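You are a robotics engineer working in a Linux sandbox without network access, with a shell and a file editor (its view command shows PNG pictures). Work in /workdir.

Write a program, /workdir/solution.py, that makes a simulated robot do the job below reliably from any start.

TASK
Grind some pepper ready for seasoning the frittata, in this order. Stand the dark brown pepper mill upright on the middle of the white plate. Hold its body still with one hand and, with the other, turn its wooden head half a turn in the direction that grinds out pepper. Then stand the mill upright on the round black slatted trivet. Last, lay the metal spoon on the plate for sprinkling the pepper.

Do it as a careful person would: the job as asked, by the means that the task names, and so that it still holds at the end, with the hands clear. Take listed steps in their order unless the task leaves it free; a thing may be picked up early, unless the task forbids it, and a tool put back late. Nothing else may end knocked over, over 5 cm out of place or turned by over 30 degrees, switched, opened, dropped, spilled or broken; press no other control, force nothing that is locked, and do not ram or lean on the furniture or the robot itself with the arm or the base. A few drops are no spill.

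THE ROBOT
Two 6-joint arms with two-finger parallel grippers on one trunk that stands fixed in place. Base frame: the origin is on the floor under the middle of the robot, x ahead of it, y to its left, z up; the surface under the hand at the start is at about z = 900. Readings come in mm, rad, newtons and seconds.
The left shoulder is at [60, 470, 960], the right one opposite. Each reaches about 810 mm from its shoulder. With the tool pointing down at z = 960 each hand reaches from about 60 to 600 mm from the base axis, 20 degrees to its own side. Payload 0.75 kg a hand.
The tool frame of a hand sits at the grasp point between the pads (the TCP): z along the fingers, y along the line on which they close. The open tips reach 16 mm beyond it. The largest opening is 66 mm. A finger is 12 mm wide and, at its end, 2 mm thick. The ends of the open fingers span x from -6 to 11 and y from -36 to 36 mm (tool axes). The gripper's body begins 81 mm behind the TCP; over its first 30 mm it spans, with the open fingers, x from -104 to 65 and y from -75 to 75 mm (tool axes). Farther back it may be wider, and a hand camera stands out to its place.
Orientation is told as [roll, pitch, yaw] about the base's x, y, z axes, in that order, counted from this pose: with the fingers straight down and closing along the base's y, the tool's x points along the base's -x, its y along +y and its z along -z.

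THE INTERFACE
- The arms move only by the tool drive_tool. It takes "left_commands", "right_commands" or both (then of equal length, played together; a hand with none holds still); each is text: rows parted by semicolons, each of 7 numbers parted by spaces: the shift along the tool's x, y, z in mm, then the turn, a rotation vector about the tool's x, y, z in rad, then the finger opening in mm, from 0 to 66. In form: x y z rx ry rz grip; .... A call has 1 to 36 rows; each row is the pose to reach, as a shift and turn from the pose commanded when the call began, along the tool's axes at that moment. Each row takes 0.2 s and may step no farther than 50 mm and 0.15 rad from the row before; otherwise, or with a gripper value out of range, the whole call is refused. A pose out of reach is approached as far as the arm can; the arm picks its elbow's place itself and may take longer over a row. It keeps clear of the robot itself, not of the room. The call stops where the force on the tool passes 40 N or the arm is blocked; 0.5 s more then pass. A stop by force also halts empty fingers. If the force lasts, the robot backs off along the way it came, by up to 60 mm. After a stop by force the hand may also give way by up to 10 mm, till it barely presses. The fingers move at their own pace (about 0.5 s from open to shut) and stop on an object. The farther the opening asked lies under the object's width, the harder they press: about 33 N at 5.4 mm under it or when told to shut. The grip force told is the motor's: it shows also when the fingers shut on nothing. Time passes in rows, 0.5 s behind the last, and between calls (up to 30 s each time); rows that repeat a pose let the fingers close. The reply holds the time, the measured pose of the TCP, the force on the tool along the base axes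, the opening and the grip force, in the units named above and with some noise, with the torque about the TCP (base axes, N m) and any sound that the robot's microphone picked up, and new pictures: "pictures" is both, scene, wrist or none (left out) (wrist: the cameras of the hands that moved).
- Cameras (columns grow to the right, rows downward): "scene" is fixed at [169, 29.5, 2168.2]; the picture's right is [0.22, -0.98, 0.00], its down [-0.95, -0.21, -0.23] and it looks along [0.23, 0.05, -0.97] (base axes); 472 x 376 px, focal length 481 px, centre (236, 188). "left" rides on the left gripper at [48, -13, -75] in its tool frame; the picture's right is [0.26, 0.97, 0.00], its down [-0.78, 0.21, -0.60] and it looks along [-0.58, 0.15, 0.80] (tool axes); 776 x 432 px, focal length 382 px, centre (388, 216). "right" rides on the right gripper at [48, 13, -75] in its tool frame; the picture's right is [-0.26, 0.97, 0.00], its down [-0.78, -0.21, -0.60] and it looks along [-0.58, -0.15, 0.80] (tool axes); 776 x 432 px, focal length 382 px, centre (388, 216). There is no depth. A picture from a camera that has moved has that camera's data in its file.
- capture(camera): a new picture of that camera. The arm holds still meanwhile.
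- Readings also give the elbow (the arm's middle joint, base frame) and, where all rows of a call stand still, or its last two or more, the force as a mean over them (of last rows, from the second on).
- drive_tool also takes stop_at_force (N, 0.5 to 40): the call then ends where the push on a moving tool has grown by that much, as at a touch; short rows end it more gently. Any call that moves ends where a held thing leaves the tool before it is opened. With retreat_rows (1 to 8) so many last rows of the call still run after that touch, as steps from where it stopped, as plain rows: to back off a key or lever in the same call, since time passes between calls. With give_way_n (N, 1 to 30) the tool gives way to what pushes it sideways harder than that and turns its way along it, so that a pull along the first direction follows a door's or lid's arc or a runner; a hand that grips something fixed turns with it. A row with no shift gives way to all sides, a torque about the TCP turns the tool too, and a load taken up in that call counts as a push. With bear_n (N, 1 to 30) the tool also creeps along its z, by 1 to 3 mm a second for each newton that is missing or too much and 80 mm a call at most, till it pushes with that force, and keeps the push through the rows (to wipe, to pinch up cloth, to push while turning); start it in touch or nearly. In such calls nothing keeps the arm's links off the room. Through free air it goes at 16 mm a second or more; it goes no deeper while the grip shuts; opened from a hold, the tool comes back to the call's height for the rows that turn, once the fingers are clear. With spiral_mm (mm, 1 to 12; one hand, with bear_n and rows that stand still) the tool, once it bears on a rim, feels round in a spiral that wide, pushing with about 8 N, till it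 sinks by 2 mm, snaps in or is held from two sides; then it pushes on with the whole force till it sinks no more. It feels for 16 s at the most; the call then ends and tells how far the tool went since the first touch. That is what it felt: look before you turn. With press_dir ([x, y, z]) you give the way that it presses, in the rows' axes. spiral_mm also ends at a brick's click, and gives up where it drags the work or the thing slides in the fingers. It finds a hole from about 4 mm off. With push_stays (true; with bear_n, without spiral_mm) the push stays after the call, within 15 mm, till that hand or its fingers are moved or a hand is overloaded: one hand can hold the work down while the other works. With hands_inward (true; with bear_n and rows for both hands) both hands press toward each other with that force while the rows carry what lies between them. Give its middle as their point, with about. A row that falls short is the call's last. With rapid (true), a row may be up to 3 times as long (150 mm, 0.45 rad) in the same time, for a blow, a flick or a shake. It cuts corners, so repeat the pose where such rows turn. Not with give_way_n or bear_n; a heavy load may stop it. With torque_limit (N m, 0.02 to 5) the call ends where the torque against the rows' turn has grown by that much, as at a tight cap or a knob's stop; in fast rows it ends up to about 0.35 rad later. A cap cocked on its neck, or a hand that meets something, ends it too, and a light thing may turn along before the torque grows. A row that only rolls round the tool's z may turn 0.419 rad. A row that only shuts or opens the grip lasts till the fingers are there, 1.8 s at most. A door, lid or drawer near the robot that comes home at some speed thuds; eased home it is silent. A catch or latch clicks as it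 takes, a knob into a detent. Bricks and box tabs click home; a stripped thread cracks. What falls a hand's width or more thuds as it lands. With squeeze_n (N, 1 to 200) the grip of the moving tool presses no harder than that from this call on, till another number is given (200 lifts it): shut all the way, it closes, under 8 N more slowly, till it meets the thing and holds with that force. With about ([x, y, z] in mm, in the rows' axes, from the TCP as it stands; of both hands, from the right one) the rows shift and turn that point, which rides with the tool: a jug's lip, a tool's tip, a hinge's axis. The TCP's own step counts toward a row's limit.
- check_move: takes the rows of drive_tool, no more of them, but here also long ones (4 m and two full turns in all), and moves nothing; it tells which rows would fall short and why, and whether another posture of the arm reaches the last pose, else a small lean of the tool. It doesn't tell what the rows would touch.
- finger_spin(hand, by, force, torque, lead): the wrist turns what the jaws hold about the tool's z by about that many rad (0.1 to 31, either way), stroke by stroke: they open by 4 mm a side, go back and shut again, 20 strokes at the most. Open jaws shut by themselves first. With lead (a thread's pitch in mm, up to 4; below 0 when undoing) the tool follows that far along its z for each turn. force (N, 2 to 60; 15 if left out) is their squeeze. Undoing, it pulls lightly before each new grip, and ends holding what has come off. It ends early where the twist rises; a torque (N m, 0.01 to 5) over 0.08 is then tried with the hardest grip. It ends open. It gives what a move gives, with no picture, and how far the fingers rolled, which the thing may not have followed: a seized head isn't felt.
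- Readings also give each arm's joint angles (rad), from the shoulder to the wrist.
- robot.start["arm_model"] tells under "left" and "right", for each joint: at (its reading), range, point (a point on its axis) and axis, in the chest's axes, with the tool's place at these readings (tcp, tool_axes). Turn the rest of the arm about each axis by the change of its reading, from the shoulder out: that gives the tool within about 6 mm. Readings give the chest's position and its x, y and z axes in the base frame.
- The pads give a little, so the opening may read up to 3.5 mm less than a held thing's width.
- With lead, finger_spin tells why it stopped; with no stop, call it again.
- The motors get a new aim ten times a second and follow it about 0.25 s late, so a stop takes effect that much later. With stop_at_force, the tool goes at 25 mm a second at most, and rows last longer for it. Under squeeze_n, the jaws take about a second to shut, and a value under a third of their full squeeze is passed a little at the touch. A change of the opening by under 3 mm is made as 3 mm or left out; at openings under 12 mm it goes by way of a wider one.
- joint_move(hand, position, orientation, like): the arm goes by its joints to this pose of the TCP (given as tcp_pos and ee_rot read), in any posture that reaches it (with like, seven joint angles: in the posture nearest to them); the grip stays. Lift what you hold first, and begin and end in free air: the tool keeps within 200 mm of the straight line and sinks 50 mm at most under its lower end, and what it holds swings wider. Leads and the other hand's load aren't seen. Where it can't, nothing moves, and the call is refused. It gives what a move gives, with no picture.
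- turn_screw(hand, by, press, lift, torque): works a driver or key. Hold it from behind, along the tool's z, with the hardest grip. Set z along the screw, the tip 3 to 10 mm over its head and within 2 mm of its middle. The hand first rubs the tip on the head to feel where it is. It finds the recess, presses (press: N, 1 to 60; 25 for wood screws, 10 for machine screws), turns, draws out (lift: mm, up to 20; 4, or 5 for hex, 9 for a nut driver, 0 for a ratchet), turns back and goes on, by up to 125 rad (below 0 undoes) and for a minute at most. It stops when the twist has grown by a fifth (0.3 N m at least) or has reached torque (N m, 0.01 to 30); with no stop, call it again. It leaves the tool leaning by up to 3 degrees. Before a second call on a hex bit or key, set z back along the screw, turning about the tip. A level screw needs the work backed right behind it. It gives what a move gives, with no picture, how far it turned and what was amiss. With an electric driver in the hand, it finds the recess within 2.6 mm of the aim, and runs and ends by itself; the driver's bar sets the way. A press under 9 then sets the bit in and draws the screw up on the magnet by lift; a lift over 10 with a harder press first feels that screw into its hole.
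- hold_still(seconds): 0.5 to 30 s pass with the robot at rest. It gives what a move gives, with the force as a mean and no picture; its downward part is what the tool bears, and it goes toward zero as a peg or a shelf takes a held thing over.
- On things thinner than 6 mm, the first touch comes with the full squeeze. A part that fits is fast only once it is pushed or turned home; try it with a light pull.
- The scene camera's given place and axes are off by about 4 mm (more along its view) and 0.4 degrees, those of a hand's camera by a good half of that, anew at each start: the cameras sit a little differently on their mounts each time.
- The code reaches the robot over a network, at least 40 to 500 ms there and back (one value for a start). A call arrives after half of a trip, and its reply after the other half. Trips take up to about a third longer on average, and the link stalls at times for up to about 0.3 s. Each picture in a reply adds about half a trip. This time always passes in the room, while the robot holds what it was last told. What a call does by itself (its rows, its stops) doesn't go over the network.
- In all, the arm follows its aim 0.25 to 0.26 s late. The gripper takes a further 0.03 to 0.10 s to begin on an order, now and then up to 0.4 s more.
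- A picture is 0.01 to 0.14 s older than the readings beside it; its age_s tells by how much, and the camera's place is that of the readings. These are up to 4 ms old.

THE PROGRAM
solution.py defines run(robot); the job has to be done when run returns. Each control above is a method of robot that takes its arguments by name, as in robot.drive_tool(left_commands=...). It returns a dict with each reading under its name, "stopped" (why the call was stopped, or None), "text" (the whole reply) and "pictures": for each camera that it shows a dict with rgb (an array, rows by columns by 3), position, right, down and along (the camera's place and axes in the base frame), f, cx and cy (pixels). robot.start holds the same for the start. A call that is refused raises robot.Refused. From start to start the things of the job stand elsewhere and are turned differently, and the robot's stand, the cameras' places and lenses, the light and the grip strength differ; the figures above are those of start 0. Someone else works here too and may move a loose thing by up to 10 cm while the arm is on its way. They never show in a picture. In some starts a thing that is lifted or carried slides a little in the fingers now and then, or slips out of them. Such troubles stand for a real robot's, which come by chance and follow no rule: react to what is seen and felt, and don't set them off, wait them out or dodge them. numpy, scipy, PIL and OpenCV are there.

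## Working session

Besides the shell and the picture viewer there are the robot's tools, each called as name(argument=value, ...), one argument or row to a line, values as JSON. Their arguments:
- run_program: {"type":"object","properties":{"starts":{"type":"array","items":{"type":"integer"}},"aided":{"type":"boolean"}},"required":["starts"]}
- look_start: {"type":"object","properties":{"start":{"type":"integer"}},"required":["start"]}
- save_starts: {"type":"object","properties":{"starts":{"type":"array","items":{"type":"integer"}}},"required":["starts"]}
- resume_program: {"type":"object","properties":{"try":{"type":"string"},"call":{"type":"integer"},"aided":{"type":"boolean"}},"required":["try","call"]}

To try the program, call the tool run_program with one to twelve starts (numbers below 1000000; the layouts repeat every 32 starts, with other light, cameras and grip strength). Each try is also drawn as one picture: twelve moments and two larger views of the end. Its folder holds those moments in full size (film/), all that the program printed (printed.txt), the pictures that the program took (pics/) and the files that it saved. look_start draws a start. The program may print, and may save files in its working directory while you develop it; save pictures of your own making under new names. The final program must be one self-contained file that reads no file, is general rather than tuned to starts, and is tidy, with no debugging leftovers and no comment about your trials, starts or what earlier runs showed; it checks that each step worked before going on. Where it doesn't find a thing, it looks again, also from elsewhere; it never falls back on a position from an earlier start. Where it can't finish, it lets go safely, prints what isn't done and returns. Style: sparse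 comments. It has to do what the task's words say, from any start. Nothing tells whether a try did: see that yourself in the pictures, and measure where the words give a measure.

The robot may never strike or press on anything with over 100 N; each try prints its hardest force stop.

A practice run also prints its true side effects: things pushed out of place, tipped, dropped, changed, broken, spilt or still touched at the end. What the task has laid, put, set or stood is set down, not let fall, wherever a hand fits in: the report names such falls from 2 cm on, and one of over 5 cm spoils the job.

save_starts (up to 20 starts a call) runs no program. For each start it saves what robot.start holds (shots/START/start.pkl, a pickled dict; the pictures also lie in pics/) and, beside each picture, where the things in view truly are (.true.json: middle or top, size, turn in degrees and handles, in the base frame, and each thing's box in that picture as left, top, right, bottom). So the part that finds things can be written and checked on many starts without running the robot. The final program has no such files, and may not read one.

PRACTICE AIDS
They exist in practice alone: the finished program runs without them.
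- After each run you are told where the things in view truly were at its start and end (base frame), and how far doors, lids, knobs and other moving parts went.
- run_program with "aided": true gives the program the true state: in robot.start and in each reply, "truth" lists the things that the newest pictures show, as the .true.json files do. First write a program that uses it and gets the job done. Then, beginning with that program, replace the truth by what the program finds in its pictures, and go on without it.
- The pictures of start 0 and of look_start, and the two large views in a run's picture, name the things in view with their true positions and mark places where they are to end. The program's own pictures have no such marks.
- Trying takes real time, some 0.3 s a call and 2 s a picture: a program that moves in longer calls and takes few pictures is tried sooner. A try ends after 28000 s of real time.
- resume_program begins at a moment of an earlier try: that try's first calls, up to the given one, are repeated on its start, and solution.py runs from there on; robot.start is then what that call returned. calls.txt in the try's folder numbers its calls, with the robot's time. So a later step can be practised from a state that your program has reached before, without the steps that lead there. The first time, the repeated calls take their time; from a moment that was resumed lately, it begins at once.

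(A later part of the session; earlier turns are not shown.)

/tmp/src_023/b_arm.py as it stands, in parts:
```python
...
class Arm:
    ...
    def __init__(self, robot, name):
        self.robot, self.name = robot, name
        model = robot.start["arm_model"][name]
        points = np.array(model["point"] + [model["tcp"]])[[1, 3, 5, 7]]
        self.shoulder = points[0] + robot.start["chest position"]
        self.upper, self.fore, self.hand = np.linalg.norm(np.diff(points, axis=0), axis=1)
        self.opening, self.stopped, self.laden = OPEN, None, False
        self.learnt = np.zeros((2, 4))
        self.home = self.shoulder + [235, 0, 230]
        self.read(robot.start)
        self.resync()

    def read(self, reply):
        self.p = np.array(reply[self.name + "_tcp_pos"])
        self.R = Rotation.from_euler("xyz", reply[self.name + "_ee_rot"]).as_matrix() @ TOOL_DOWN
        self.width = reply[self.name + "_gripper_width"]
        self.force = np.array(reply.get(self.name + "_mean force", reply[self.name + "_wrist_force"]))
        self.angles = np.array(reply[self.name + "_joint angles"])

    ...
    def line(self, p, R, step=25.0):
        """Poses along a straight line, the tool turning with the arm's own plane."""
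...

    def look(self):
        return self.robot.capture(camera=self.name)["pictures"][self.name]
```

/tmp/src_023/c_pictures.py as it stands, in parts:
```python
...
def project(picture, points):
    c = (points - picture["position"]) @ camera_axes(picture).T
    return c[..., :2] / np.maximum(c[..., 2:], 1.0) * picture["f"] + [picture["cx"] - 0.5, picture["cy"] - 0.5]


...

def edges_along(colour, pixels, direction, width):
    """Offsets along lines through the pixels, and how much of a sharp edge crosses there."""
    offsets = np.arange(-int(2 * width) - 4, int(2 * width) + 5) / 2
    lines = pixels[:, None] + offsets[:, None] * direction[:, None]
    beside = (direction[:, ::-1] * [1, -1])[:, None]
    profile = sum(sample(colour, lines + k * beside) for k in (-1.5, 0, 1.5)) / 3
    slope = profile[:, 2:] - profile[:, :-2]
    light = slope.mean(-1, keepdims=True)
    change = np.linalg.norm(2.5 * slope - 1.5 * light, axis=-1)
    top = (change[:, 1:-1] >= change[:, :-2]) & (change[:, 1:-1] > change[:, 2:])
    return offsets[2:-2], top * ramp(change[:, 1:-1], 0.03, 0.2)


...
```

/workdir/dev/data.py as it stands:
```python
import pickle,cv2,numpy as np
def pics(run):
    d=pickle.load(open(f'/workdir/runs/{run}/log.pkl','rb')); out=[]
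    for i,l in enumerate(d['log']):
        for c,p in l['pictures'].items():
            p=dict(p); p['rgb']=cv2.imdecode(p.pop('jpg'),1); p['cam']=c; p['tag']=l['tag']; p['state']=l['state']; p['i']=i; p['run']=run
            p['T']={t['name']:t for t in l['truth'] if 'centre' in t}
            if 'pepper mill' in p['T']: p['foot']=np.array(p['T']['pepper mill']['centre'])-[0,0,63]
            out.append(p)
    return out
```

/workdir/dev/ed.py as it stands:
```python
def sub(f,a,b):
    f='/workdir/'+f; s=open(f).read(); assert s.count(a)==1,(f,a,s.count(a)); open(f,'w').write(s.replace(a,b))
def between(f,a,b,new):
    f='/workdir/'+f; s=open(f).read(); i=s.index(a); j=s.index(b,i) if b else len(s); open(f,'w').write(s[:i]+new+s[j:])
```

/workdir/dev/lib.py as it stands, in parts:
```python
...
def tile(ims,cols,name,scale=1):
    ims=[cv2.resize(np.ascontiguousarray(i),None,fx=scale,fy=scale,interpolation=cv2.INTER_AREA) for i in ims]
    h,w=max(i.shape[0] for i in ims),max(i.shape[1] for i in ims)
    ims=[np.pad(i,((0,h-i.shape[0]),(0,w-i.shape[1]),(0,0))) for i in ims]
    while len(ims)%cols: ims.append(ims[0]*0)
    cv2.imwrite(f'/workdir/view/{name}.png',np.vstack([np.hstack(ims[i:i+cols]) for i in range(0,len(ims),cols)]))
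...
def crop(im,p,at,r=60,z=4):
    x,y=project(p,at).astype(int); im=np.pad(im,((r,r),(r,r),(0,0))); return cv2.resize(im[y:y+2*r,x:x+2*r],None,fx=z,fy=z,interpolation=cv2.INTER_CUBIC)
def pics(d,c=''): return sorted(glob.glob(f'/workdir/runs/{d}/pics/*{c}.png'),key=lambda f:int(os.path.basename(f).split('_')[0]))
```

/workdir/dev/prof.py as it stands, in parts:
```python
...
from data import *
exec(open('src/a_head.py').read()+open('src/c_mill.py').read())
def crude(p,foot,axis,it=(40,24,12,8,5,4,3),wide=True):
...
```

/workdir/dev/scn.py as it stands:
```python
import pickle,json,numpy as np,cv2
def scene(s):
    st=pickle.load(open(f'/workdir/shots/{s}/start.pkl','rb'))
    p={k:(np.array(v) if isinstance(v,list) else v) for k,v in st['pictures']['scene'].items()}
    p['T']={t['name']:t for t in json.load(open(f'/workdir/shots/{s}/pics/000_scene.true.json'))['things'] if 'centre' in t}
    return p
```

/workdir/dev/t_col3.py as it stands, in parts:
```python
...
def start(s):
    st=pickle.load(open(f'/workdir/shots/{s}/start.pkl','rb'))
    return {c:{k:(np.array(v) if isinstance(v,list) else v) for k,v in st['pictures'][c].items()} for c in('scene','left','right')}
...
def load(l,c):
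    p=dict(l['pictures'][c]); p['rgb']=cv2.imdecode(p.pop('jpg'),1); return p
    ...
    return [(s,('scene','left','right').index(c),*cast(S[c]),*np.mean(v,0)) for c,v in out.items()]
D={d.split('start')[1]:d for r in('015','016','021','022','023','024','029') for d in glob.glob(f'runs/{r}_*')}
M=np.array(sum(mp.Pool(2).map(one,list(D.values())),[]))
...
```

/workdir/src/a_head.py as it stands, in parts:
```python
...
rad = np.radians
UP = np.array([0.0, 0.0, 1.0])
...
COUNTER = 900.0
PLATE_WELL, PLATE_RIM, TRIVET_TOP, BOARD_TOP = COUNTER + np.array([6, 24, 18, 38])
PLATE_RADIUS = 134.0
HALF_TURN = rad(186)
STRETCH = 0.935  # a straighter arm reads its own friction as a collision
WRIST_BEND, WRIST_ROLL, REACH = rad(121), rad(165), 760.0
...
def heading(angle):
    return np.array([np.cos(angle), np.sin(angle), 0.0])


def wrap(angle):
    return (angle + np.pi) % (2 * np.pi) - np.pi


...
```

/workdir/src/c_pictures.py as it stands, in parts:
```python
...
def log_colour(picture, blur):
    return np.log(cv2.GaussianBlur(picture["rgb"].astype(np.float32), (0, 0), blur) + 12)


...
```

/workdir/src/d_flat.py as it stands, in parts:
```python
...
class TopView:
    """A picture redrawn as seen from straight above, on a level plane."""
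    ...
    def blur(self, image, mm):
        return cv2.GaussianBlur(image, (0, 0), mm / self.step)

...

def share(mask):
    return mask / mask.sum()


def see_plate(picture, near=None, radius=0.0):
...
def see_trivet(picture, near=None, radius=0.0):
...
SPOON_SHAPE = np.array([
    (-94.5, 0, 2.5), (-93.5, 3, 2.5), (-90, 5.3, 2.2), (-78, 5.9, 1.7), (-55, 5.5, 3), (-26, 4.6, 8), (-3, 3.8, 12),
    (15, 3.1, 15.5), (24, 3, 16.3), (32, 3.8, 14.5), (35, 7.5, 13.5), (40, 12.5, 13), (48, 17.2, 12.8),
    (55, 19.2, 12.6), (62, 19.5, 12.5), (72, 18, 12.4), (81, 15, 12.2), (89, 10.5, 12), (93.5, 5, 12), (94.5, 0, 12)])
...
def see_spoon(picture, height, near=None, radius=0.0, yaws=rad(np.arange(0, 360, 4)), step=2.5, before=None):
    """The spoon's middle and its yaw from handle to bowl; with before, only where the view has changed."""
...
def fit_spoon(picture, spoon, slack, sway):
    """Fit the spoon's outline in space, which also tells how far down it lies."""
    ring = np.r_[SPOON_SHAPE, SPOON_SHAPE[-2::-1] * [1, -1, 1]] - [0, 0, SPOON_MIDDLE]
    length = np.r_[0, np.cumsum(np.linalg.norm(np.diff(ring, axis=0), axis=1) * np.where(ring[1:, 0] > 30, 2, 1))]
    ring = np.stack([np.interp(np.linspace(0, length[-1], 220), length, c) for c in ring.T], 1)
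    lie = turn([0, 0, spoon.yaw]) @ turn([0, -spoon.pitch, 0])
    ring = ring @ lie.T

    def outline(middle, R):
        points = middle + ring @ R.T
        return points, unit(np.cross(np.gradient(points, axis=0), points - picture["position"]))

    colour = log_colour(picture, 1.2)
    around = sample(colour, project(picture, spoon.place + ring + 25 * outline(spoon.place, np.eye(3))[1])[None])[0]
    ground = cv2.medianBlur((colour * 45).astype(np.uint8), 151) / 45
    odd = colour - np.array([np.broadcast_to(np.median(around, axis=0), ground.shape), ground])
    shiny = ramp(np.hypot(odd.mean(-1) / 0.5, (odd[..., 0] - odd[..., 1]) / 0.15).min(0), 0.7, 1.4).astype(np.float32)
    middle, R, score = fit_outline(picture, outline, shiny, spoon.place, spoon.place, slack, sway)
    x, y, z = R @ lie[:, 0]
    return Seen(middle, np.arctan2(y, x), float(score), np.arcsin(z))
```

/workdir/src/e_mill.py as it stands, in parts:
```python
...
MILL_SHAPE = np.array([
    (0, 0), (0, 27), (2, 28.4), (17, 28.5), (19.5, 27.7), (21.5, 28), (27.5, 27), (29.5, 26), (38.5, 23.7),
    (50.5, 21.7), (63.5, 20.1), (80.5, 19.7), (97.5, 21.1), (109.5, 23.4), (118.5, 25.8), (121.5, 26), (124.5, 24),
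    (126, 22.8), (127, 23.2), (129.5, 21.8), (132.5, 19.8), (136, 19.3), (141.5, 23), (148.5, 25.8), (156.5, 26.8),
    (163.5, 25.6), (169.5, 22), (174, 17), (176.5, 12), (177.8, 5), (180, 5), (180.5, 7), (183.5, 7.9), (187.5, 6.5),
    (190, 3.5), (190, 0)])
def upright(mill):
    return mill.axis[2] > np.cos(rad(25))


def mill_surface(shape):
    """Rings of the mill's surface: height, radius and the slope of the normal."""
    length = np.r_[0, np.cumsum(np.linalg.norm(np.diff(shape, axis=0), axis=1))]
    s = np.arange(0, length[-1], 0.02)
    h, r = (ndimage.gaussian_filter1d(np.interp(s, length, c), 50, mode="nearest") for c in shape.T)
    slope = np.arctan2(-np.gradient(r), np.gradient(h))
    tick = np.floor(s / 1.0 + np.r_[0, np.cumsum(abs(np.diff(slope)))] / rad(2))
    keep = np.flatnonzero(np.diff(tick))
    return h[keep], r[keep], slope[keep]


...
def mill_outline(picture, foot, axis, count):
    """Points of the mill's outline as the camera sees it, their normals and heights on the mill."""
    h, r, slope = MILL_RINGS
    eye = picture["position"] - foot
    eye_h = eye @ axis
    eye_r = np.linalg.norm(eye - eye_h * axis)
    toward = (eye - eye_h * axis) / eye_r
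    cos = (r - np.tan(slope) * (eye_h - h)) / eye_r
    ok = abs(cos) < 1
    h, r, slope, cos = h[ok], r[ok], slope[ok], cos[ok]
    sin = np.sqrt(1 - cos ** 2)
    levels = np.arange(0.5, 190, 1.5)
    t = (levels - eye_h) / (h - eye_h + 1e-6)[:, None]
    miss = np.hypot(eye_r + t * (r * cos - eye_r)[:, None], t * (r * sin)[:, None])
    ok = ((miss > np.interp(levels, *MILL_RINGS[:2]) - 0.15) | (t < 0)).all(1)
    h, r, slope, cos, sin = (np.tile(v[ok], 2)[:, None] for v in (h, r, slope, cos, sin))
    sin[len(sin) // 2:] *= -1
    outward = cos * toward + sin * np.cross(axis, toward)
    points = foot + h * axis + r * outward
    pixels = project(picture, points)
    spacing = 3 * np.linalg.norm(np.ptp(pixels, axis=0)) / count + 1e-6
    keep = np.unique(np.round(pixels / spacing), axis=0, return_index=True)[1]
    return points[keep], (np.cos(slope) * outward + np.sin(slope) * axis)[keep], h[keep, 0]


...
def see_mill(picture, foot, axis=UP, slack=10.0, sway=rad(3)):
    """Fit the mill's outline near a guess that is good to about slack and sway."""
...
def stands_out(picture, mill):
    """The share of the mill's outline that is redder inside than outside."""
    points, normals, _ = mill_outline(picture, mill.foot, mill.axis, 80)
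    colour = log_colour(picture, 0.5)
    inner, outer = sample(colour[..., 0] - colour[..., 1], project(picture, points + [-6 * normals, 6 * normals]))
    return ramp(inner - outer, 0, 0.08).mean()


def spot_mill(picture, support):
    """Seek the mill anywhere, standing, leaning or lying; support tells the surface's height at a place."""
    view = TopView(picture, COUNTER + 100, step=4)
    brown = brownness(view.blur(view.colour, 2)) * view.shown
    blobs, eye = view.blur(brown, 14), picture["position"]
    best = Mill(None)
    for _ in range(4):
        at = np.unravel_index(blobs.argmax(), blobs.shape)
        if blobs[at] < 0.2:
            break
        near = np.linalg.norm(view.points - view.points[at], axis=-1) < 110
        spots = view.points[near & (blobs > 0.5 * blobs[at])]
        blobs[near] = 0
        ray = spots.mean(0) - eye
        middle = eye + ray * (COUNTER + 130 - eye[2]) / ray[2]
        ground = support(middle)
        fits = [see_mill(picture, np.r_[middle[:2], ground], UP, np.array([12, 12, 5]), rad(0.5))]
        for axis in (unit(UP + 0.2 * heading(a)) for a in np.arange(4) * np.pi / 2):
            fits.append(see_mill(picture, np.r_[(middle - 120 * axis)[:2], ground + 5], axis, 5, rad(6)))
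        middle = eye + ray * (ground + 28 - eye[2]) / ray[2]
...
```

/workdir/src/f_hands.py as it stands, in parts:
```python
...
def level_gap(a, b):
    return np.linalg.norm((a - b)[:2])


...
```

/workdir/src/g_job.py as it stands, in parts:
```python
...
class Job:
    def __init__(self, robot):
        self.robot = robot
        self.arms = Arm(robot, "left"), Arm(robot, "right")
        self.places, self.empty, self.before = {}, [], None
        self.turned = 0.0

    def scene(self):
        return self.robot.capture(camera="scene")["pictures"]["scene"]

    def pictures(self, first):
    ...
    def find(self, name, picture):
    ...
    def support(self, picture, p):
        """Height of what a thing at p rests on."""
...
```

```bash
cd /workdir && cat > /tmp/e1.py <<'E'
exec(open('dev/ed.py').read())
sub('src/c_pictures.py','''    return np.log(cv2.GaussianBlur(picture["rgb"].astype(np.float32), (0, 0), blur) + 12)
''','''    colour = np.log(cv2.GaussianBlur(picture["rgb"].astype(np.float32), (0, 0), blur) + 12)
    return colour - np.float32(picture.get("cast", 0))
''')
sub('src/d_flat.py','''def share(mask):''','''class Camera:
    """Takes pictures, balanced so that the counter has the same hue in all of them."""

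    def __init__(self, robot, name):
        self.robot, self.name = robot, name
        view = TopView(robot.start["pictures"][name], COUNTER, step=5)
        hues = -np.diff(view.blur(view.colour, 8)[view.allowed & view.shown & (view.points[..., 0] < 450)])
        red, yellow = np.clip(np.median(hues[hues[:, 0] >= np.median(hues[:, 0])], axis=0) - COUNTER_HUE, -0.15, 0.15)
        self.cast = np.array([red, 0, -yellow])

    def look(self):
        return dict(self.robot.capture(camera=self.name)["pictures"][self.name], cast=self.cast)


def share(mask):''')
sub('src/a_head.py','PLATE_RADIUS = 134.0\n','PLATE_RADIUS = 134.0\nCOUNTER_HUE = np.array([0.2, 0.17])  # log of red over green, and of green over blue\n')
sub('src/b_arm.py','''
    def look(self):
        return self.robot.capture(camera=self.name)["pictures"][self.name]
''','')
sub('src/b_arm.py','''        self.robot, self.name = robot, name
        model''','''        self.robot, self.name, self.look = robot, name, Camera(robot, name).look
        model''')
sub('src/g_job.py','''        self.turned = 0.0

    def scene(self):
        return self.robot.capture(camera="scene")["pictures"]["scene"]
''','''        self.scene = Camera(robot, "scene").look
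        self.turned = 0.0
''')
E
python3 /tmp/e1.py; cat >> dev/lib.py <<'E'
import types
_casts={}
def cast_of(s,c):
    if (s,c) not in _casts:
        st=pickle.load(open(f'/workdir/shots/{s}/start.pkl','rb'))
        st['pictures']={n:{k:(np.array(v) if isinstance(v,list) else v) for k,v in p.items()} for n,p in st['pictures'].items()}
        _casts[s,c]=Camera(types.SimpleNamespace(start=st),c).cast
    return _casts[s,c]
_loadf=loadf
def loadf(f):
    p=_loadf(f); s=f.split('_start')[1].split('/')[0]; c=f[:-4].split('_')[-1]
    if os.path.exists(f'/workdir/shots/{s}'): p['cast']=cast_of(s,c)
    return p
_scene=scene
def scene(s): return dict(_scene(s),cast=cast_of(s,'scene'))
E
cat dev/hook.py; cat > /tmp/t.py <<'E'
exec(open('/workdir/dev/lib.py').read())
ims=[]
for d,ns in(('027_start214',(133,173,214)),('027_start220',None)):
    F=pics(d,'scene'); F=[f for f in F if int(os.path.basename(f)[:3]) in ns] if ns else F[2:5]
    for f in F:
        p=loadf(f); job=Job.__new__(Job); job.places={'plate':see_plate(p).place}
        t=see_trivet(p if ns is None else loadf(pics(d,'scene')[0])); job.places['trivet']=t.place
        m=spot_mill(p,lambda q:job.support(p,q))
        at=job.places['trivet' if ns else 'plate']
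        m2=see_mill(p,np.r_[at[:2],job.support(p,at)],UP,np.array([12,12,5]),rad(.5))
        print(f[-30:],p['cast'].round(2),m,at,m2,stands_out(p,m2),see_trivet(p).score)
        ims.append(crop(p['rgb'][...,::-1],p,at,45,4))
tile(ims,3,'a')
E
python3 /tmp/t.py
```

```text
# ---- dev hooks
import pickle,traceback,builtins
np.set_printoptions(precision=1,suppress=True,linewidth=200)
LOG=[]; TXT=[]
def say(*a): TXT.append(f'[{len(LOG)}] '+' '.join(str(x) for x in a))
class Spy:
    def __init__(s,r): s._r=r; s.start=r.start; s.Refused=r.Refused; s.last={a:b for a,b in r.start.items() if a not in('pictures','truth')}; s.old=''
    def __getattr__(s,n):
        f=getattr(s._r,n)
        def g(**k):
            try: r=f(**k)
            except s._r.Refused as e: say('REFUSED',n,e); raise
            if 'clock' in r: s.last={a:b for a,b in r.items() if a not in('pictures','truth')}
            tr=[t for t in r.get('truth',[]) if any(x in t['name'] for x in('pepper','plate','spoon','trivet'))] if r.get('pictures') else []
            LOG.append(dict(call=n,k=k,tag='',state=s.last,truth=tr,pictures={c:dict({a:b for a,b in p.items() if a!='rgb'},jpg=cv2.imencode('.png',p['rgb'])[1]) for c,p in (r.get('pictures') or {}).items()}))
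            if r.get('stopped'): say('STOPPED',n,r['stopped'])
            for key in r:
                if 'reach' in key or 'sound' in key or 'heard' in key: say('NOTE',key,r[key])
            for t in tr:
                key=t['name']+('c' if 'centre' in t else '')
                v=str((t.get('centre'),t.get('tilt'),t.get('yaw'),t.get('now')))
                if 'centre' in t and OLD.get(key)!=v: OLD[key]=v; say('   TRUE',t['name'],t.get('centre'),*[f'{a} {t[a]}' for a in('tilt','yaw','now') if a in t])
            return r
        return g
OLD={}
def _wrap(name,fmt,owner=None):
    f=getattr(owner,name) if owner else globals()[name]
    def g(*a,**k):
        r=f(*a,**k); t=fmt(r,*a,**k)
        if t: say(name,t)
        return r
    setattr(owner,name,g) if owner else globals().__setitem__(name,g)
_wrap('see_mill',lambda r,p,foot,axis=UP,slack=10,sway=0,*a,**k: f"{'scene' if p['rgb'].shape[1]<500 else 'wrist'} {r.score:.2f} foot {r.foot} d {r.foot-foot} axis {np.degrees(r.axis[:2])}" if r.score>.3 or p['rgb'].shape[1]>500 else '')
for n in('see_plate','see_trivet','see_spoon'): _wrap(n,lambda r,*a,**k:f'{r.score:.2f} {r.place} {np.degrees(r.yaw):.0f}')
_wrap('move',lambda r,s,p,R,*a,**k:f'{s.name} {p} err {s.p-p} {np.degrees(rotvec(s.R@R.T))} lean {np.degrees(np.arccos(-R[2,2])):.0f} st {s.stretch(p,R):.2f} w {s.width} F {s.force.round()}',Arm)
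_wrap('lower',lambda r,s,*a,**k:f'{s.name} {r} {s.p} F {s.force.round()} z '+str([l['state'][s.name+'_tcp_pos'][2] for l in LOG[-10:]]),Arm)
_wrap('grip',lambda r,s,*a,**k:f'{s.name} {a} w {s.width} {s.p}',Arm)
_wrap('feel_grasp',lambda r,*a:f'waist {r.foot+WAIST*r.axis} lean {np.degrees(np.arctan2(-r.axis[0],-r.axis[2])):.1f} side {np.degrees(r.axis[1]):.1f}')
_wrap('fit_spoon',lambda r,p,g,*a:f'{r.score:.2f} {r.place} d {r.place-g.place} {np.degrees(r.yaw):.0f}')
_wrap('twist_head',lambda r,s,*a:f'{np.degrees(r):.1f} F {s.force.round()}')
_wrap('grind',lambda r,s:f'turned {np.degrees(s.turned):.1f}',Job)
_init=Failed.__init__
def _fi(s,*a): _init(s,*a); say('FAILED',*a)
Failed.__init__=_fi
_run=run
def run(robot):
    robot=Spy(robot)
    try: _run(robot)
    except Exception: say(traceback.format_exc()); print(traceback.format_exc()[-600:])
    finally:
        open('trace.txt','w').write('\n'.join(TXT)+'\n')
        pickle.dump(dict(start={a:b for a,b in robot.start.items() if a!='pictures'},log=LOG),open('log.pkl','wb'))
27_start214/pics/133_scene.png [-0.  0. -0.] Mill(foot=array([312.7, 303. , 923.9]), axis=array([-0. ,  0.2,  1. ]), score=0.18087872862815857) [311.  343.6 918. ] Mill(foot=array([311. , 343.6, 918. ]), axis=array([0., 0., 1.]), score=0.0) 0.9285714 0.6228302121162415
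27_start214/pics/173_scene.png [-0.  0. -0.] Mill(foot=array([315.2, 343.9, 923. ]), axis=array([0.1, 0.1, 1. ]), score=0.2450873851776123) [311.  343.6 918. ] Mill(foot=array([311. , 343.6, 918. ]), axis=array([0., 0., 1.]), score=0.0) 0.32912207 0.6156869530677795
27_start214/pics/214_scene.png [-0.  0. -0.] Mill(foot=array([309.8, 333.7, 921.4]), axis=array([ 0., -0.,  1.]), score=0.3732733726501465) [311.  343.6 918. ] Mill(foot=array([311. , 343.6, 918. ]), axis=array([0., 0., 1.]), score=0.0) 0.8172024 0.6376108527183533
27_start220/pics/022_scene.png [ 0.1  0.  -0.1] Mill(foot=array([395. ,  48.1, 906.7]), axis=array([0., 0., 1.]), score=0.6550050377845764) [382.1  33.9 924. ] Mill(foot=array([394.8,  47.7, 907.5]), axis=array([0., 0., 1.]), score=0.6799629239041968) 0.9497462 0.5508338809013367
27_start220/pics/038_scene.png [ 0.1  0.  -0.1] Mill(foot=array([382.9,  31.3, 903.8]), axis=array([-0., -0.,  1.]), score=0.6229149699211121) [382.4  33.4 924. ] Mill(foot=array([383.1,  31.6, 903.1]), axis=array([-0., -0.,  1.]), score=0.6465755815687718) 1.0 0.4966363310813904
27_start220/pics/048_scene.png [ 0.1  0.  -0.1] Mill(foot=array([382.8,  31.1, 903.7]), axis=array([-0., -0.,  1.]), score=0.6386817693710327) [382.3  33.3 924. ] Mill(foot=array([383. ,  31.5, 903.1]), axis=array([-0., -0.,  1.]), score=0.6703762565118551) 1.0 0.7102276086807251
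```

View /workdir/view/a.png

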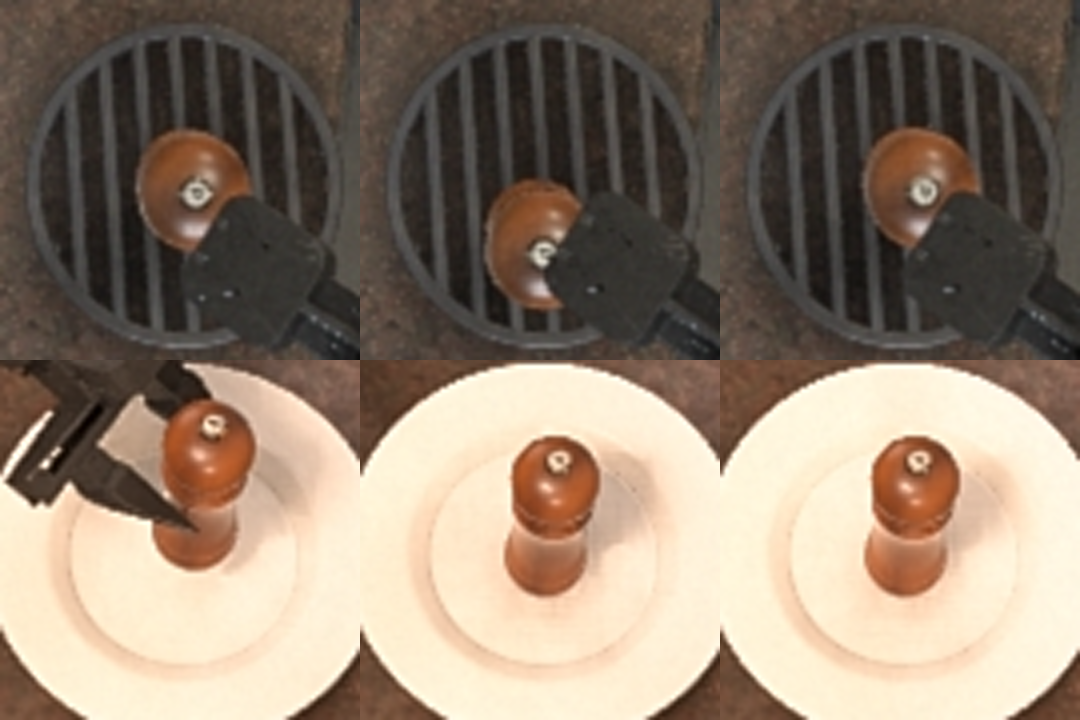

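```bash
cd /workdir && cat > /tmp/e2.py <<'E'
exec(open('dev/ed.py').read())
between('src/e_mill.py','def mill_surface(shape):','    levels = np.arange','''def resample(rows, steps, spacing):
    """Rows at an even spacing along a curve, given the lengths of the steps between them."""
    length = np.r_[0, np.cumsum(steps)]
    return np.array([np.interp(np.arange(0, length[-1], spacing), length, column) for column in rows.T]).T


def mill_surface(shape):
    """Rings of the mill's surface: height, radius and the slope of the normal."""
    rings = resample(shape, np.linalg.norm(np.diff(shape, axis=0), axis=1), 0.1)
    h, r = ndimage.gaussian_filter1d(rings, 10, axis=0, mode="nearest").T
    return h, r, np.arctan2(-np.gradient(r), np.gradient(h))


MILL_RINGS = mill_surface(MILL_SHAPE)


def mill_outline(picture, foot, axis, count):
    """Points of the mill's outline as the camera sees it, their normals and heights on the mill."""
    h, r, slope = MILL_RINGS
    eye = picture["position"] - foot
    eye_h = eye @ axis
    eye_r = np.linalg.norm(eye - eye_h * axis)
    toward = (eye - eye_h * axis) / eye_r
    angle = np.arccos(np.clip((r - np.tan(slope) * (eye_h - h)) / eye_r, -1, 1))
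    rings = resample(np.c_[h, r, slope, angle], np.hypot(0.1, r[1:] * np.diff(angle)), 1.3)
    h, r, slope, angle = rings[np.sin(rings[:, 3]) > 1e-3].T
    cos, sin = np.cos(angle), np.sin(angle)
''')
sub('src/e_mill.py','''def resample(rows, steps, spacing):
    """Rows at an even spacing along a curve, given the lengths of the steps between them."""
    length = np.r_[0, np.cumsum(steps)]
    return np.array([np.interp(np.arange(0, length[-1], spacing), length, column) for column in rows.T]).T


''','')
sub('src/c_pictures.py','''def edges_along(''','''def resample(rows, steps, spacing):
    """Rows at an even spacing along a curve, given the lengths of the steps between them."""
    length = np.r_[0, np.cumsum(steps)]
    return np.array([np.interp(np.arange(0, length[-1], spacing), length, column) for column in rows.T]).T


def edges_along(''')
sub('src/d_flat.py','''    length = np.r_[0, np.cumsum(np.linalg.norm(np.diff(ring, axis=0), axis=1) * np.where(ring[1:, 0] > 30, 2, 1))]
    ring = np.stack([np.interp(np.linspace(0, length[-1], 220), length, c) for c in ring.T], 1)
''','''    ring = resample(ring, np.linalg.norm(np.diff(ring, axis=0), axis=1) * np.where(ring[1:, 0] > 30, 2, 1), 2.65)
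''')
sub('src/g_job.py','''        for _ in range(4):
            picture = self.scene()
            goal = self.find(name, picture).place
            mill = self.find("mill", picture)
            if upright(mill) and level_gap(mill.foot, goal) < {"plate": 14, "trivet": 25}[name]:
''','''        for leeway in {"plate": (14, 14, 22, 32), "trivet": (25, 25, 35, 45)}[name]:
            picture = self.scene()
            goal = self.find(name, picture).place
            mill = self.find("mill", picture)
            if upright(mill) and level_gap(mill.foot, goal) < leeway:
''')
E
python3 /tmp/e2.py; python3 /tmp/t.py; cat > /tmp/t2.py <<'E'
exec(open('/workdir/dev/lib.py').read())
ring = np.r_[SPOON_SHAPE, SPOON_SHAPE[-2::-1] * [1, -1, 1]]
print((np.linalg.norm(np.diff(ring, axis=0), axis=1) * np.where(ring[1:, 0] > 30, 2, 1)).sum()/219)
F=[f for f in pics('027_start214') if int(os.path.basename(f).split('_')[0])>=214]
print([os.path.basename(f)[:-4] for f in F])
ims=[cv2.resize(cv2.imread(f),(582,324)) if 'scene' not in f else cv2.resize(cv2.imread(f),(407,324)) for f in F[:9]]
tile(ims,3,'a')
E
python3 /tmp/t2.py
```

```text
27_start214/pics/133_scene.png [-0.  0. -0.] Mill(foot=array([309.8, 340.7, 919.2]), axis=array([-0.,  0.,  1.]), score=0.46254318952560425) [311.  343.6 918. ] Mill(foot=array([309.9, 340.6, 919.3]), axis=array([-0.,  0.,  1.]), score=0.5212616970127539) 0.89791495 0.6228302121162415
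27_start214/pics/173_scene.png [-0.  0. -0.] Mill(foot=array([312.3, 369.4, 919.3]), axis=array([0., 0., 1.]), score=0.39262479543685913) [311.  343.6 918. ] Mill(foot=array([312.5, 369.4, 919.3]), axis=array([0., 0., 1.]), score=0.49170174578145814) 0.7843132 0.6156869530677795
27_start214/pics/214_scene.png [-0.  0. -0.] Mill(foot=array([307.2, 339.8, 919.2]), axis=array([-0.,  0.,  1.]), score=0.4148228168487549) [311.  343.6 918. ] Mill(foot=array([307. , 339.7, 919. ]), axis=array([-0.,  0.,  1.]), score=0.4773552214856644) 0.85908157 0.6376108527183533
27_start220/pics/022_scene.png [ 0.1  0.  -0.1] Mill(foot=array([394.9,  47.7, 907.1]), axis=array([0., 0., 1.]), score=0.6794528365135193) [382.1  33.9 924. ] Mill(foot=array([394.9,  47.7, 907.7]), axis=array([0., 0., 1.]), score=0.7067965945125061) 0.9750218 0.5508338809013367
27_start220/pics/038_scene.png [ 0.1  0.  -0.1] Mill(foot=array([383.4,  32.2, 902.5]), axis=array([-0., -0.,  1.]), score=0.6479302048683167) [382.4  33.4 924. ] Mill(foot=array([383.4,  32.3, 901.9]), axis=array([-0., -0.,  1.]), score=0.6520266424428715) 1.0 0.4966363310813904
27_start220/pics/048_scene.png [ 0.1  0.  -0.1] Mill(foot=array([383.3,  32. , 902.6]), axis=array([-0., -0.,  1.]), score=0.6732571721076965) [382.3  33.3 924. ] Mill(foot=array([383.4,  32.2, 901.9]), axis=array([-0., -0.,  1.]), score=0.678939602789793) 1.0 0.7102276086807251
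2.6301420763179872
['214_scene', '221_scene', '224_scene', '226_right', '228_right', '233_scene', '236_scene', '239_left', '241_left', '245_right', '250_scene', '253_scene', '256_left', '258_left', '262_right', '267_scene', '270_scene', '273_left', '275_left', '278_right', '284_scene', '287_scene', '290_left', '292_left', '294_right', '296_right']
```

View /workdir/view/a.png

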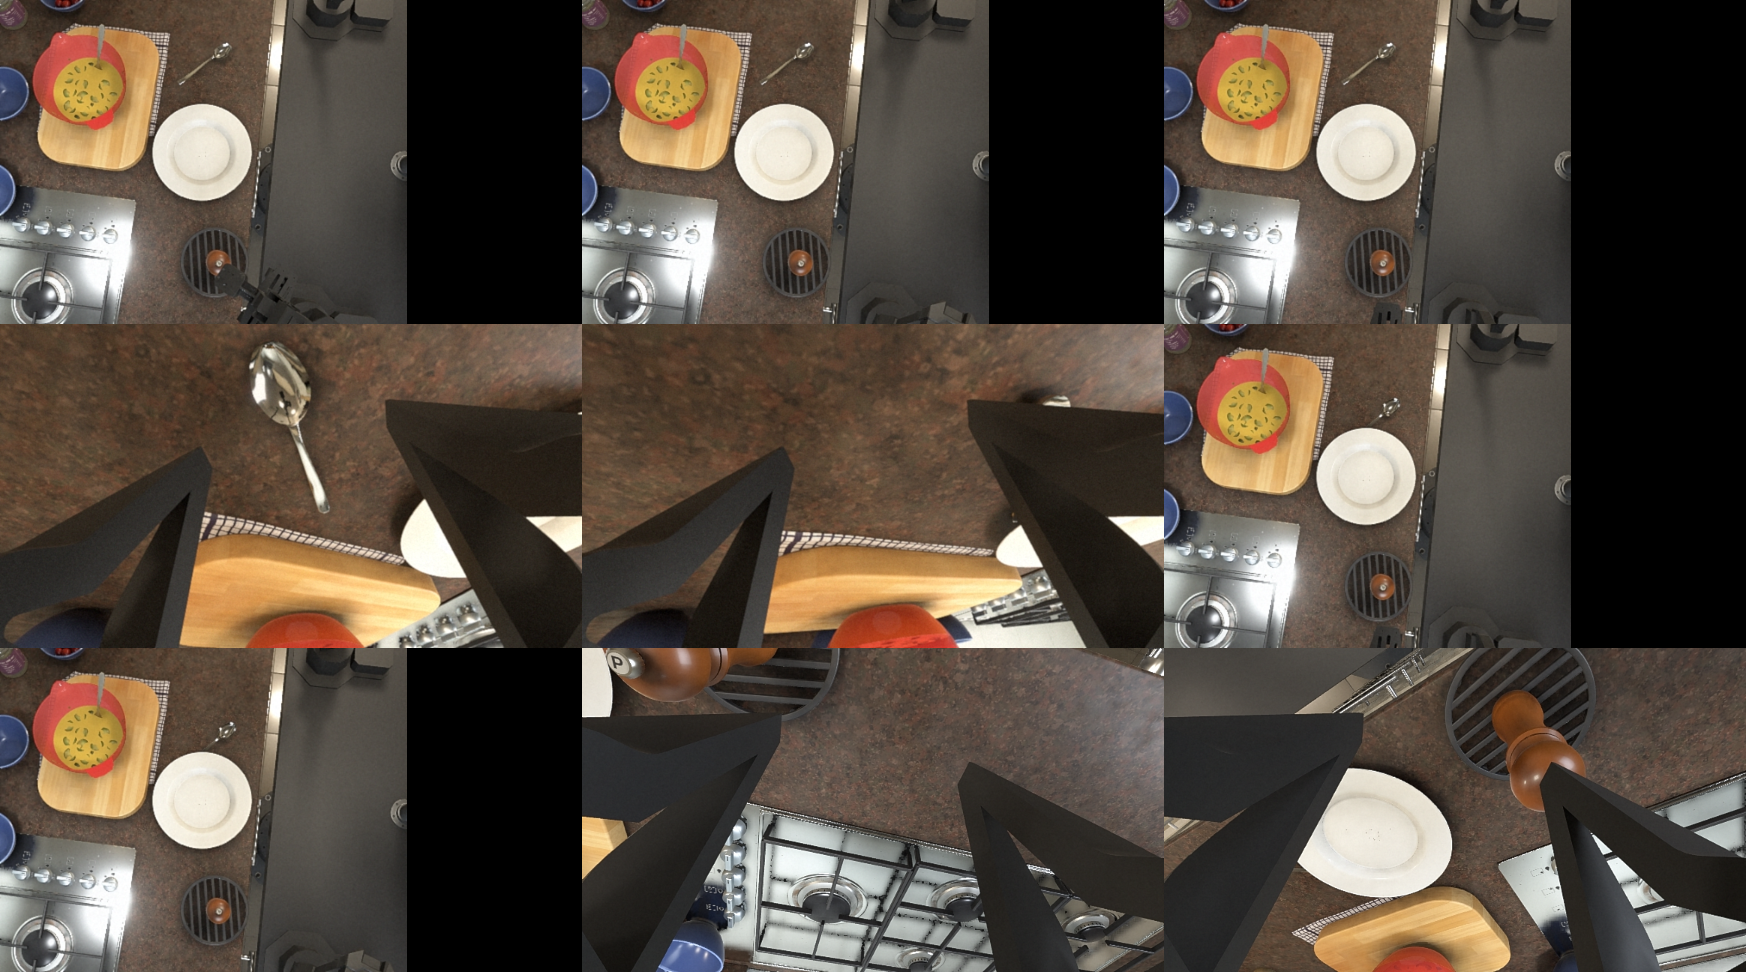

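```bash
cd /workdir && cat runs/027_start214/printed.txt; cat runs/027_start214/*.txt | grep -i -m6 spoon; ls runs/027_start214; cat > /tmp/t2.py <<'E'
exec(open('/workdir/dev/lib.py').read())
F={int(os.path.basename(f).split('_')[0]):f for f in pics('027_start214')}
b=loadf(F[224]); plate=see_plate(b).place; print(plate, see_spoon(b,910))
for n in(233,236,245,294,296):
    p=loadf(F[n]); print(n,see_spoon(p,910),see_spoon(p,917,before=b) if n<240 else '')
p=loadf(F[233])
ims=[crop(p['rgb'][...,::-1],p,np.array([340,-120,910]),55,6)]
for n in (294,296): ims.append(cv2.imread(F[n]))
tile(ims,3,'a')
E
python3 /tmp/t2.py; cat dev/x_spoon.py dev/x_slip2.py
```

```text
Setback: the spoon is not where it was.
Setback: the spoon is not where it was.
Setback: the spoon is not where it was.
Setback: the spoon is not where it was.
Setback: the spoon is not where it was.
Not done: laying the spoon on the plate; checking that the mill still stands on the trivet; taking the hands away.
Setback: the spoon is not where it was.
Setback: the spoon is not where it was.
Setback: the spoon is not where it was.
Setback: the spoon is not where it was.
Setback: the spoon is not where it was.
Not done: laying the spoon on the plate; checking that the mill still stands on the trivet; taking the hands away.
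calls.txt
film
film.png
pics
printed.txt
solution.py
[381.9  54.6 924. ] Seen(place=array([ 407.8, -202.8,  910. ]), yaw=np.float64(3.9095375244672983), score=0.6856726408004761, pitch=0.0)
233 Seen(place=array([ 316.8, -207. ,  910. ]), yaw=np.float64(1.1868238913561442), score=0.31429800391197205, pitch=0.0) Seen(place=array([ 380.4, -103.4,  917. ]), yaw=np.float64(3.9793506945470716), score=0.3833044171333313, pitch=0.0)
236 Seen(place=array([ 313.1, -206.2,  910. ]), yaw=np.float64(1.117010721276371), score=0.3290112316608429, pitch=0.0) Seen(place=array([ 380.4, -103.3,  917. ]), yaw=np.float64(3.9793506945470716), score=0.3631293773651123, pitch=0.0)
245 Seen(place=array([239.5,  97.8, 910. ]), yaw=np.float64(1.6755160819145565), score=0.43464231491088867, pitch=0.0) 
294 Seen(place=array([ 683.2, -545. ,  910. ]), yaw=np.float64(2.9321531433504737), score=0.2903015613555908, pitch=0.0) 
296 Seen(place=None, yaw=np.float64(0.0), score=0.0, pitch=0.0) 
def _run(robot):
    job=Job(robot); print(job.attempt(job.lay_spoon,3),job.attempt(job.clear))
_mv=Arm.move; DROPS=[0]
def _slipmove(s,p,R,step=25.0):
    rng=np.random.default_rng(int(abs(s.robot.start['pictures']['scene']['position'][0])*100))
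    if s.laden and step==18 and s.width<20 and not DROPS[0]:
        DROPS[0]=1
        poses=s.line(p,R,step); gap=rng.uniform(85,165); k=max(1,sum(level_gap(q[0],p)>gap for q in poses))
        s.follow(poses[:k]); s.opening=min(66,s.width+25); s.drive([s.command]*2); s.opening=0.0; s.drive([s.command]*2)
        say('DROPPED spoon',k,len(poses),s.p,s.width); raise Failed('dropped spoon')
    return _mv(s,p,R,step)
Arm.move=_slipmove
def _run(robot):
    job=Job(robot); print(job.attempt(job.lay_spoon),job.attempt(job.clear))
```

View /workdir/view/a.png

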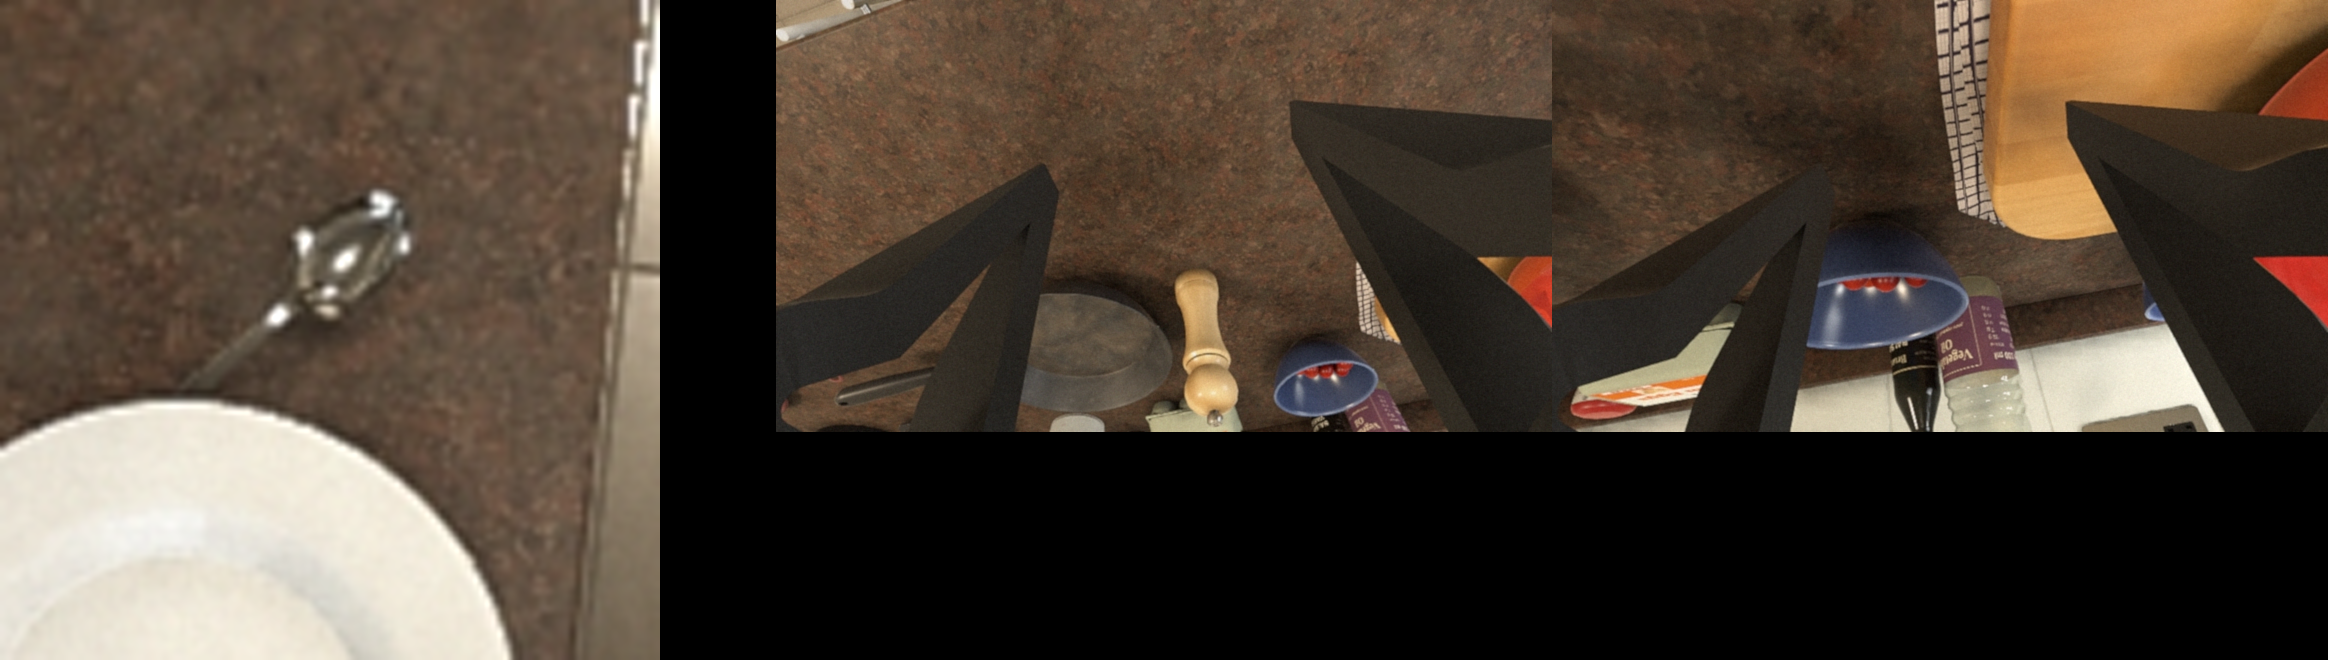

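```bash
cd /workdir && cat > dev/t_moved.py <<'E'
exec(open('/workdir/dev/lib.py').read())
import multiprocessing as mp
def one(d):
    F=pics(d,'scene'); 
    if len(F)<4: return ''
    s0=see_spoon(loadf(F[0]),910); out=[]; last=s0
    for f in F[1:]:
        p=loadf(f); s=see_spoon(p,910,last.place,130,last.yaw+rad(np.arange(-12,13,4)))
        if s.score>.5 and level_gap(s.place,last.place)>8: out.append(f'{os.path.basename(f)[:3]}/{os.path.basename(F[-1])[:3]}:{level_gap(s.place,last.place):.0f}mm {np.degrees(wrap(s.yaw-last.yaw)):.0f}deg'); last=s
    return f'{d} {out} '+open(f'runs/{d}/printed.txt').read()[:100].replace('\n',' ') if out else ''
D=sorted(os.path.basename(d) for r in sys.argv[1:] for d in glob.glob(f'runs/{r}_*'))
print(len(D)); print('\n'.join(x for x in mp.Pool(2).map(one,D) if x))
E
time python3 dev/t_moved.py 015 016 021 022 026 027
```

```text
54
016_start12 ['158/194:94mm 4deg'] Setback: the spoon is not where it was. Done. 
016_start3 ['147/177:80mm -4deg'] Setback: the spoon is not where it was. Done. 
016_start6 ['146/182:96mm 0deg'] Setback: the spoon is not where it was. Done. 
021_start22 ['148/190:56mm 4deg'] Setback: the spoon is not where it was. Done. 
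022_start32 ['217/249:65mm 0deg'] Setback: dropped mill. Setback: dropped spoon. Done. 
027_start216 ['171/208:14mm -12deg'] Setback: the fingers did not close on the spoon's handle. Done. 
027_start217 ['157/196:54mm 0deg'] Setback: the spoon is not where it was. Done. 
027_start219 ['167/208:18mm -12deg'] Setback: the fingers did not close on the spoon's handle. Done. 
real	0m30.920s
user	0m57.483s
sys	0m0.673s
```

```bash
cd /workdir && cat dev/t_rim.py | head -30; cat > dev/t_chg.py <<'E'
exec(open('/workdir/dev/lib.py').read())
import multiprocessing as mp
def one(d):
    F=pics(d,'scene'); A=pics(d)
    # first spoon picture: last scene picture in which the spoon is at its first place, before a hand picture
    s0=see_spoon(loadf(F[0]),910); k=None
    for i,f in enumerate(F):
        s=see_spoon(loadf(f),910,s0.place,10,[s0.yaw])
        if s.score>.5 and level_gap(s.place,s0.place)<5: k=i
    b=loadf(F[k]); out=[]
    for f in F[k+1:]:
        p=loadf(f); s=see_spoon(p,917,before=b)
        q=dict(p,rgb=p['rgb'].copy())
        if s.place is not None:
            m=np.zeros(p['rgb'].shape[:2],np.uint8); e=project(p,np.array([s.place+a*heading(s.yaw) for a in(-110,110)])).astype(int)
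            cv2.line(m,tuple(e[0].tolist()),tuple(e[1].tolist()),1,30); q['rgb'][m>0]=b['rgb'][m>0]
        s2=see_spoon(q,917,before=b)
        out.append(f'{os.path.basename(f)[:3]}:{s.score:.2f}/{s2.score:.2f}')
    return f'{d} {" ".join(out[:6])}'
D=sorted(os.path.basename(d) for r in sys.argv[1:] for d in glob.glob(f'runs/{r}_*'))
print('\n'.join(x for x in mp.Pool(2).map(one,D) if x))
E
time python3 dev/t_chg.py 016 025 027
```

```text
exec(open('/workdir/dev/lib.py').read())
import pickle,re,multiprocessing as mp
def load(l,c):
    p=dict(l['pictures'][c]); p['rgb']=cv2.imdecode(p.pop('jpg'),1); return p
class A:
    def __init__(s,p): s.p=p
    def look(s): return s.p
def one(d):
    L=pickle.load(open(d+'/log.pkl','rb'))['log']; T=open(d+'/trace.txt').read(); out=[]; ims=[]; g=None; n=0
    for i,l in enumerate(L):
        if 'scene' in l['pictures']:
            m=re.findall(rf'\[{i+1}\] see_spoon (\S+) \[(.*)\] (\S+)',T)
            if m: m=max(m); g=Seen(np.array(m[1].split(),float),rad(float(m[2])),0); n=0
        elif 'right' in l['pictures'] and f'[{i+1}] fit_spoon' in T and g:
            p=load(l,'right'); old=max(re.findall(rf'\[{i+1}\] fit_spoon (\S+)',T))
            t=[t for t in l['truth'] if t['name']=='spoon' and 'centre' in t]
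            try:
                g=sight_spoon(A(p),g,[10,6,3][min(n,2)]); n+=1
                out.append(f'{old}>{g.score:.2f} {(g.place-t[0]["centre"]).round() if t else ""} p{np.degrees(g.pitch):.0f}')
            except Failed: out.append(f'{old}>FAIL'); g=None
            if n==1 or g is None: out[-1]='\n    '+out[-1]+(f' (tilt {t[0]["tilt"]})' if t else '')
    return d[14:]+' '+' | '.join(out)
for r in mp.Pool(2).map(one,sorted(sum((glob.glob(f'/workdir/runs/{r}*') for r in sys.argv[1:]),[]))): print(r)multiprocessing.pool.RemoteTraceback: 
"""
Traceback (most recent call last):
  File "/workdir/dev/t_chg.py", line 10, in one
    b=loadf(F[k]); out=[]
            ~^^^
TypeError: list indices must be integers or slices, not NoneType
"""

The above exception was the direct cause of the following exception:

Traceback (most recent call last):
  File "/workdir/dev/t_chg.py", line 21, in <module>
    print('\n'.join(x for x in mp.Pool(2).map(one,D) if x))
                               ~~~~~~~~~~~~~~^^^^^^^
TypeError: list indices must be integers or slices, not NoneType

real	0m11.052s
user	0m17.109s
sys	0m0.239s
```

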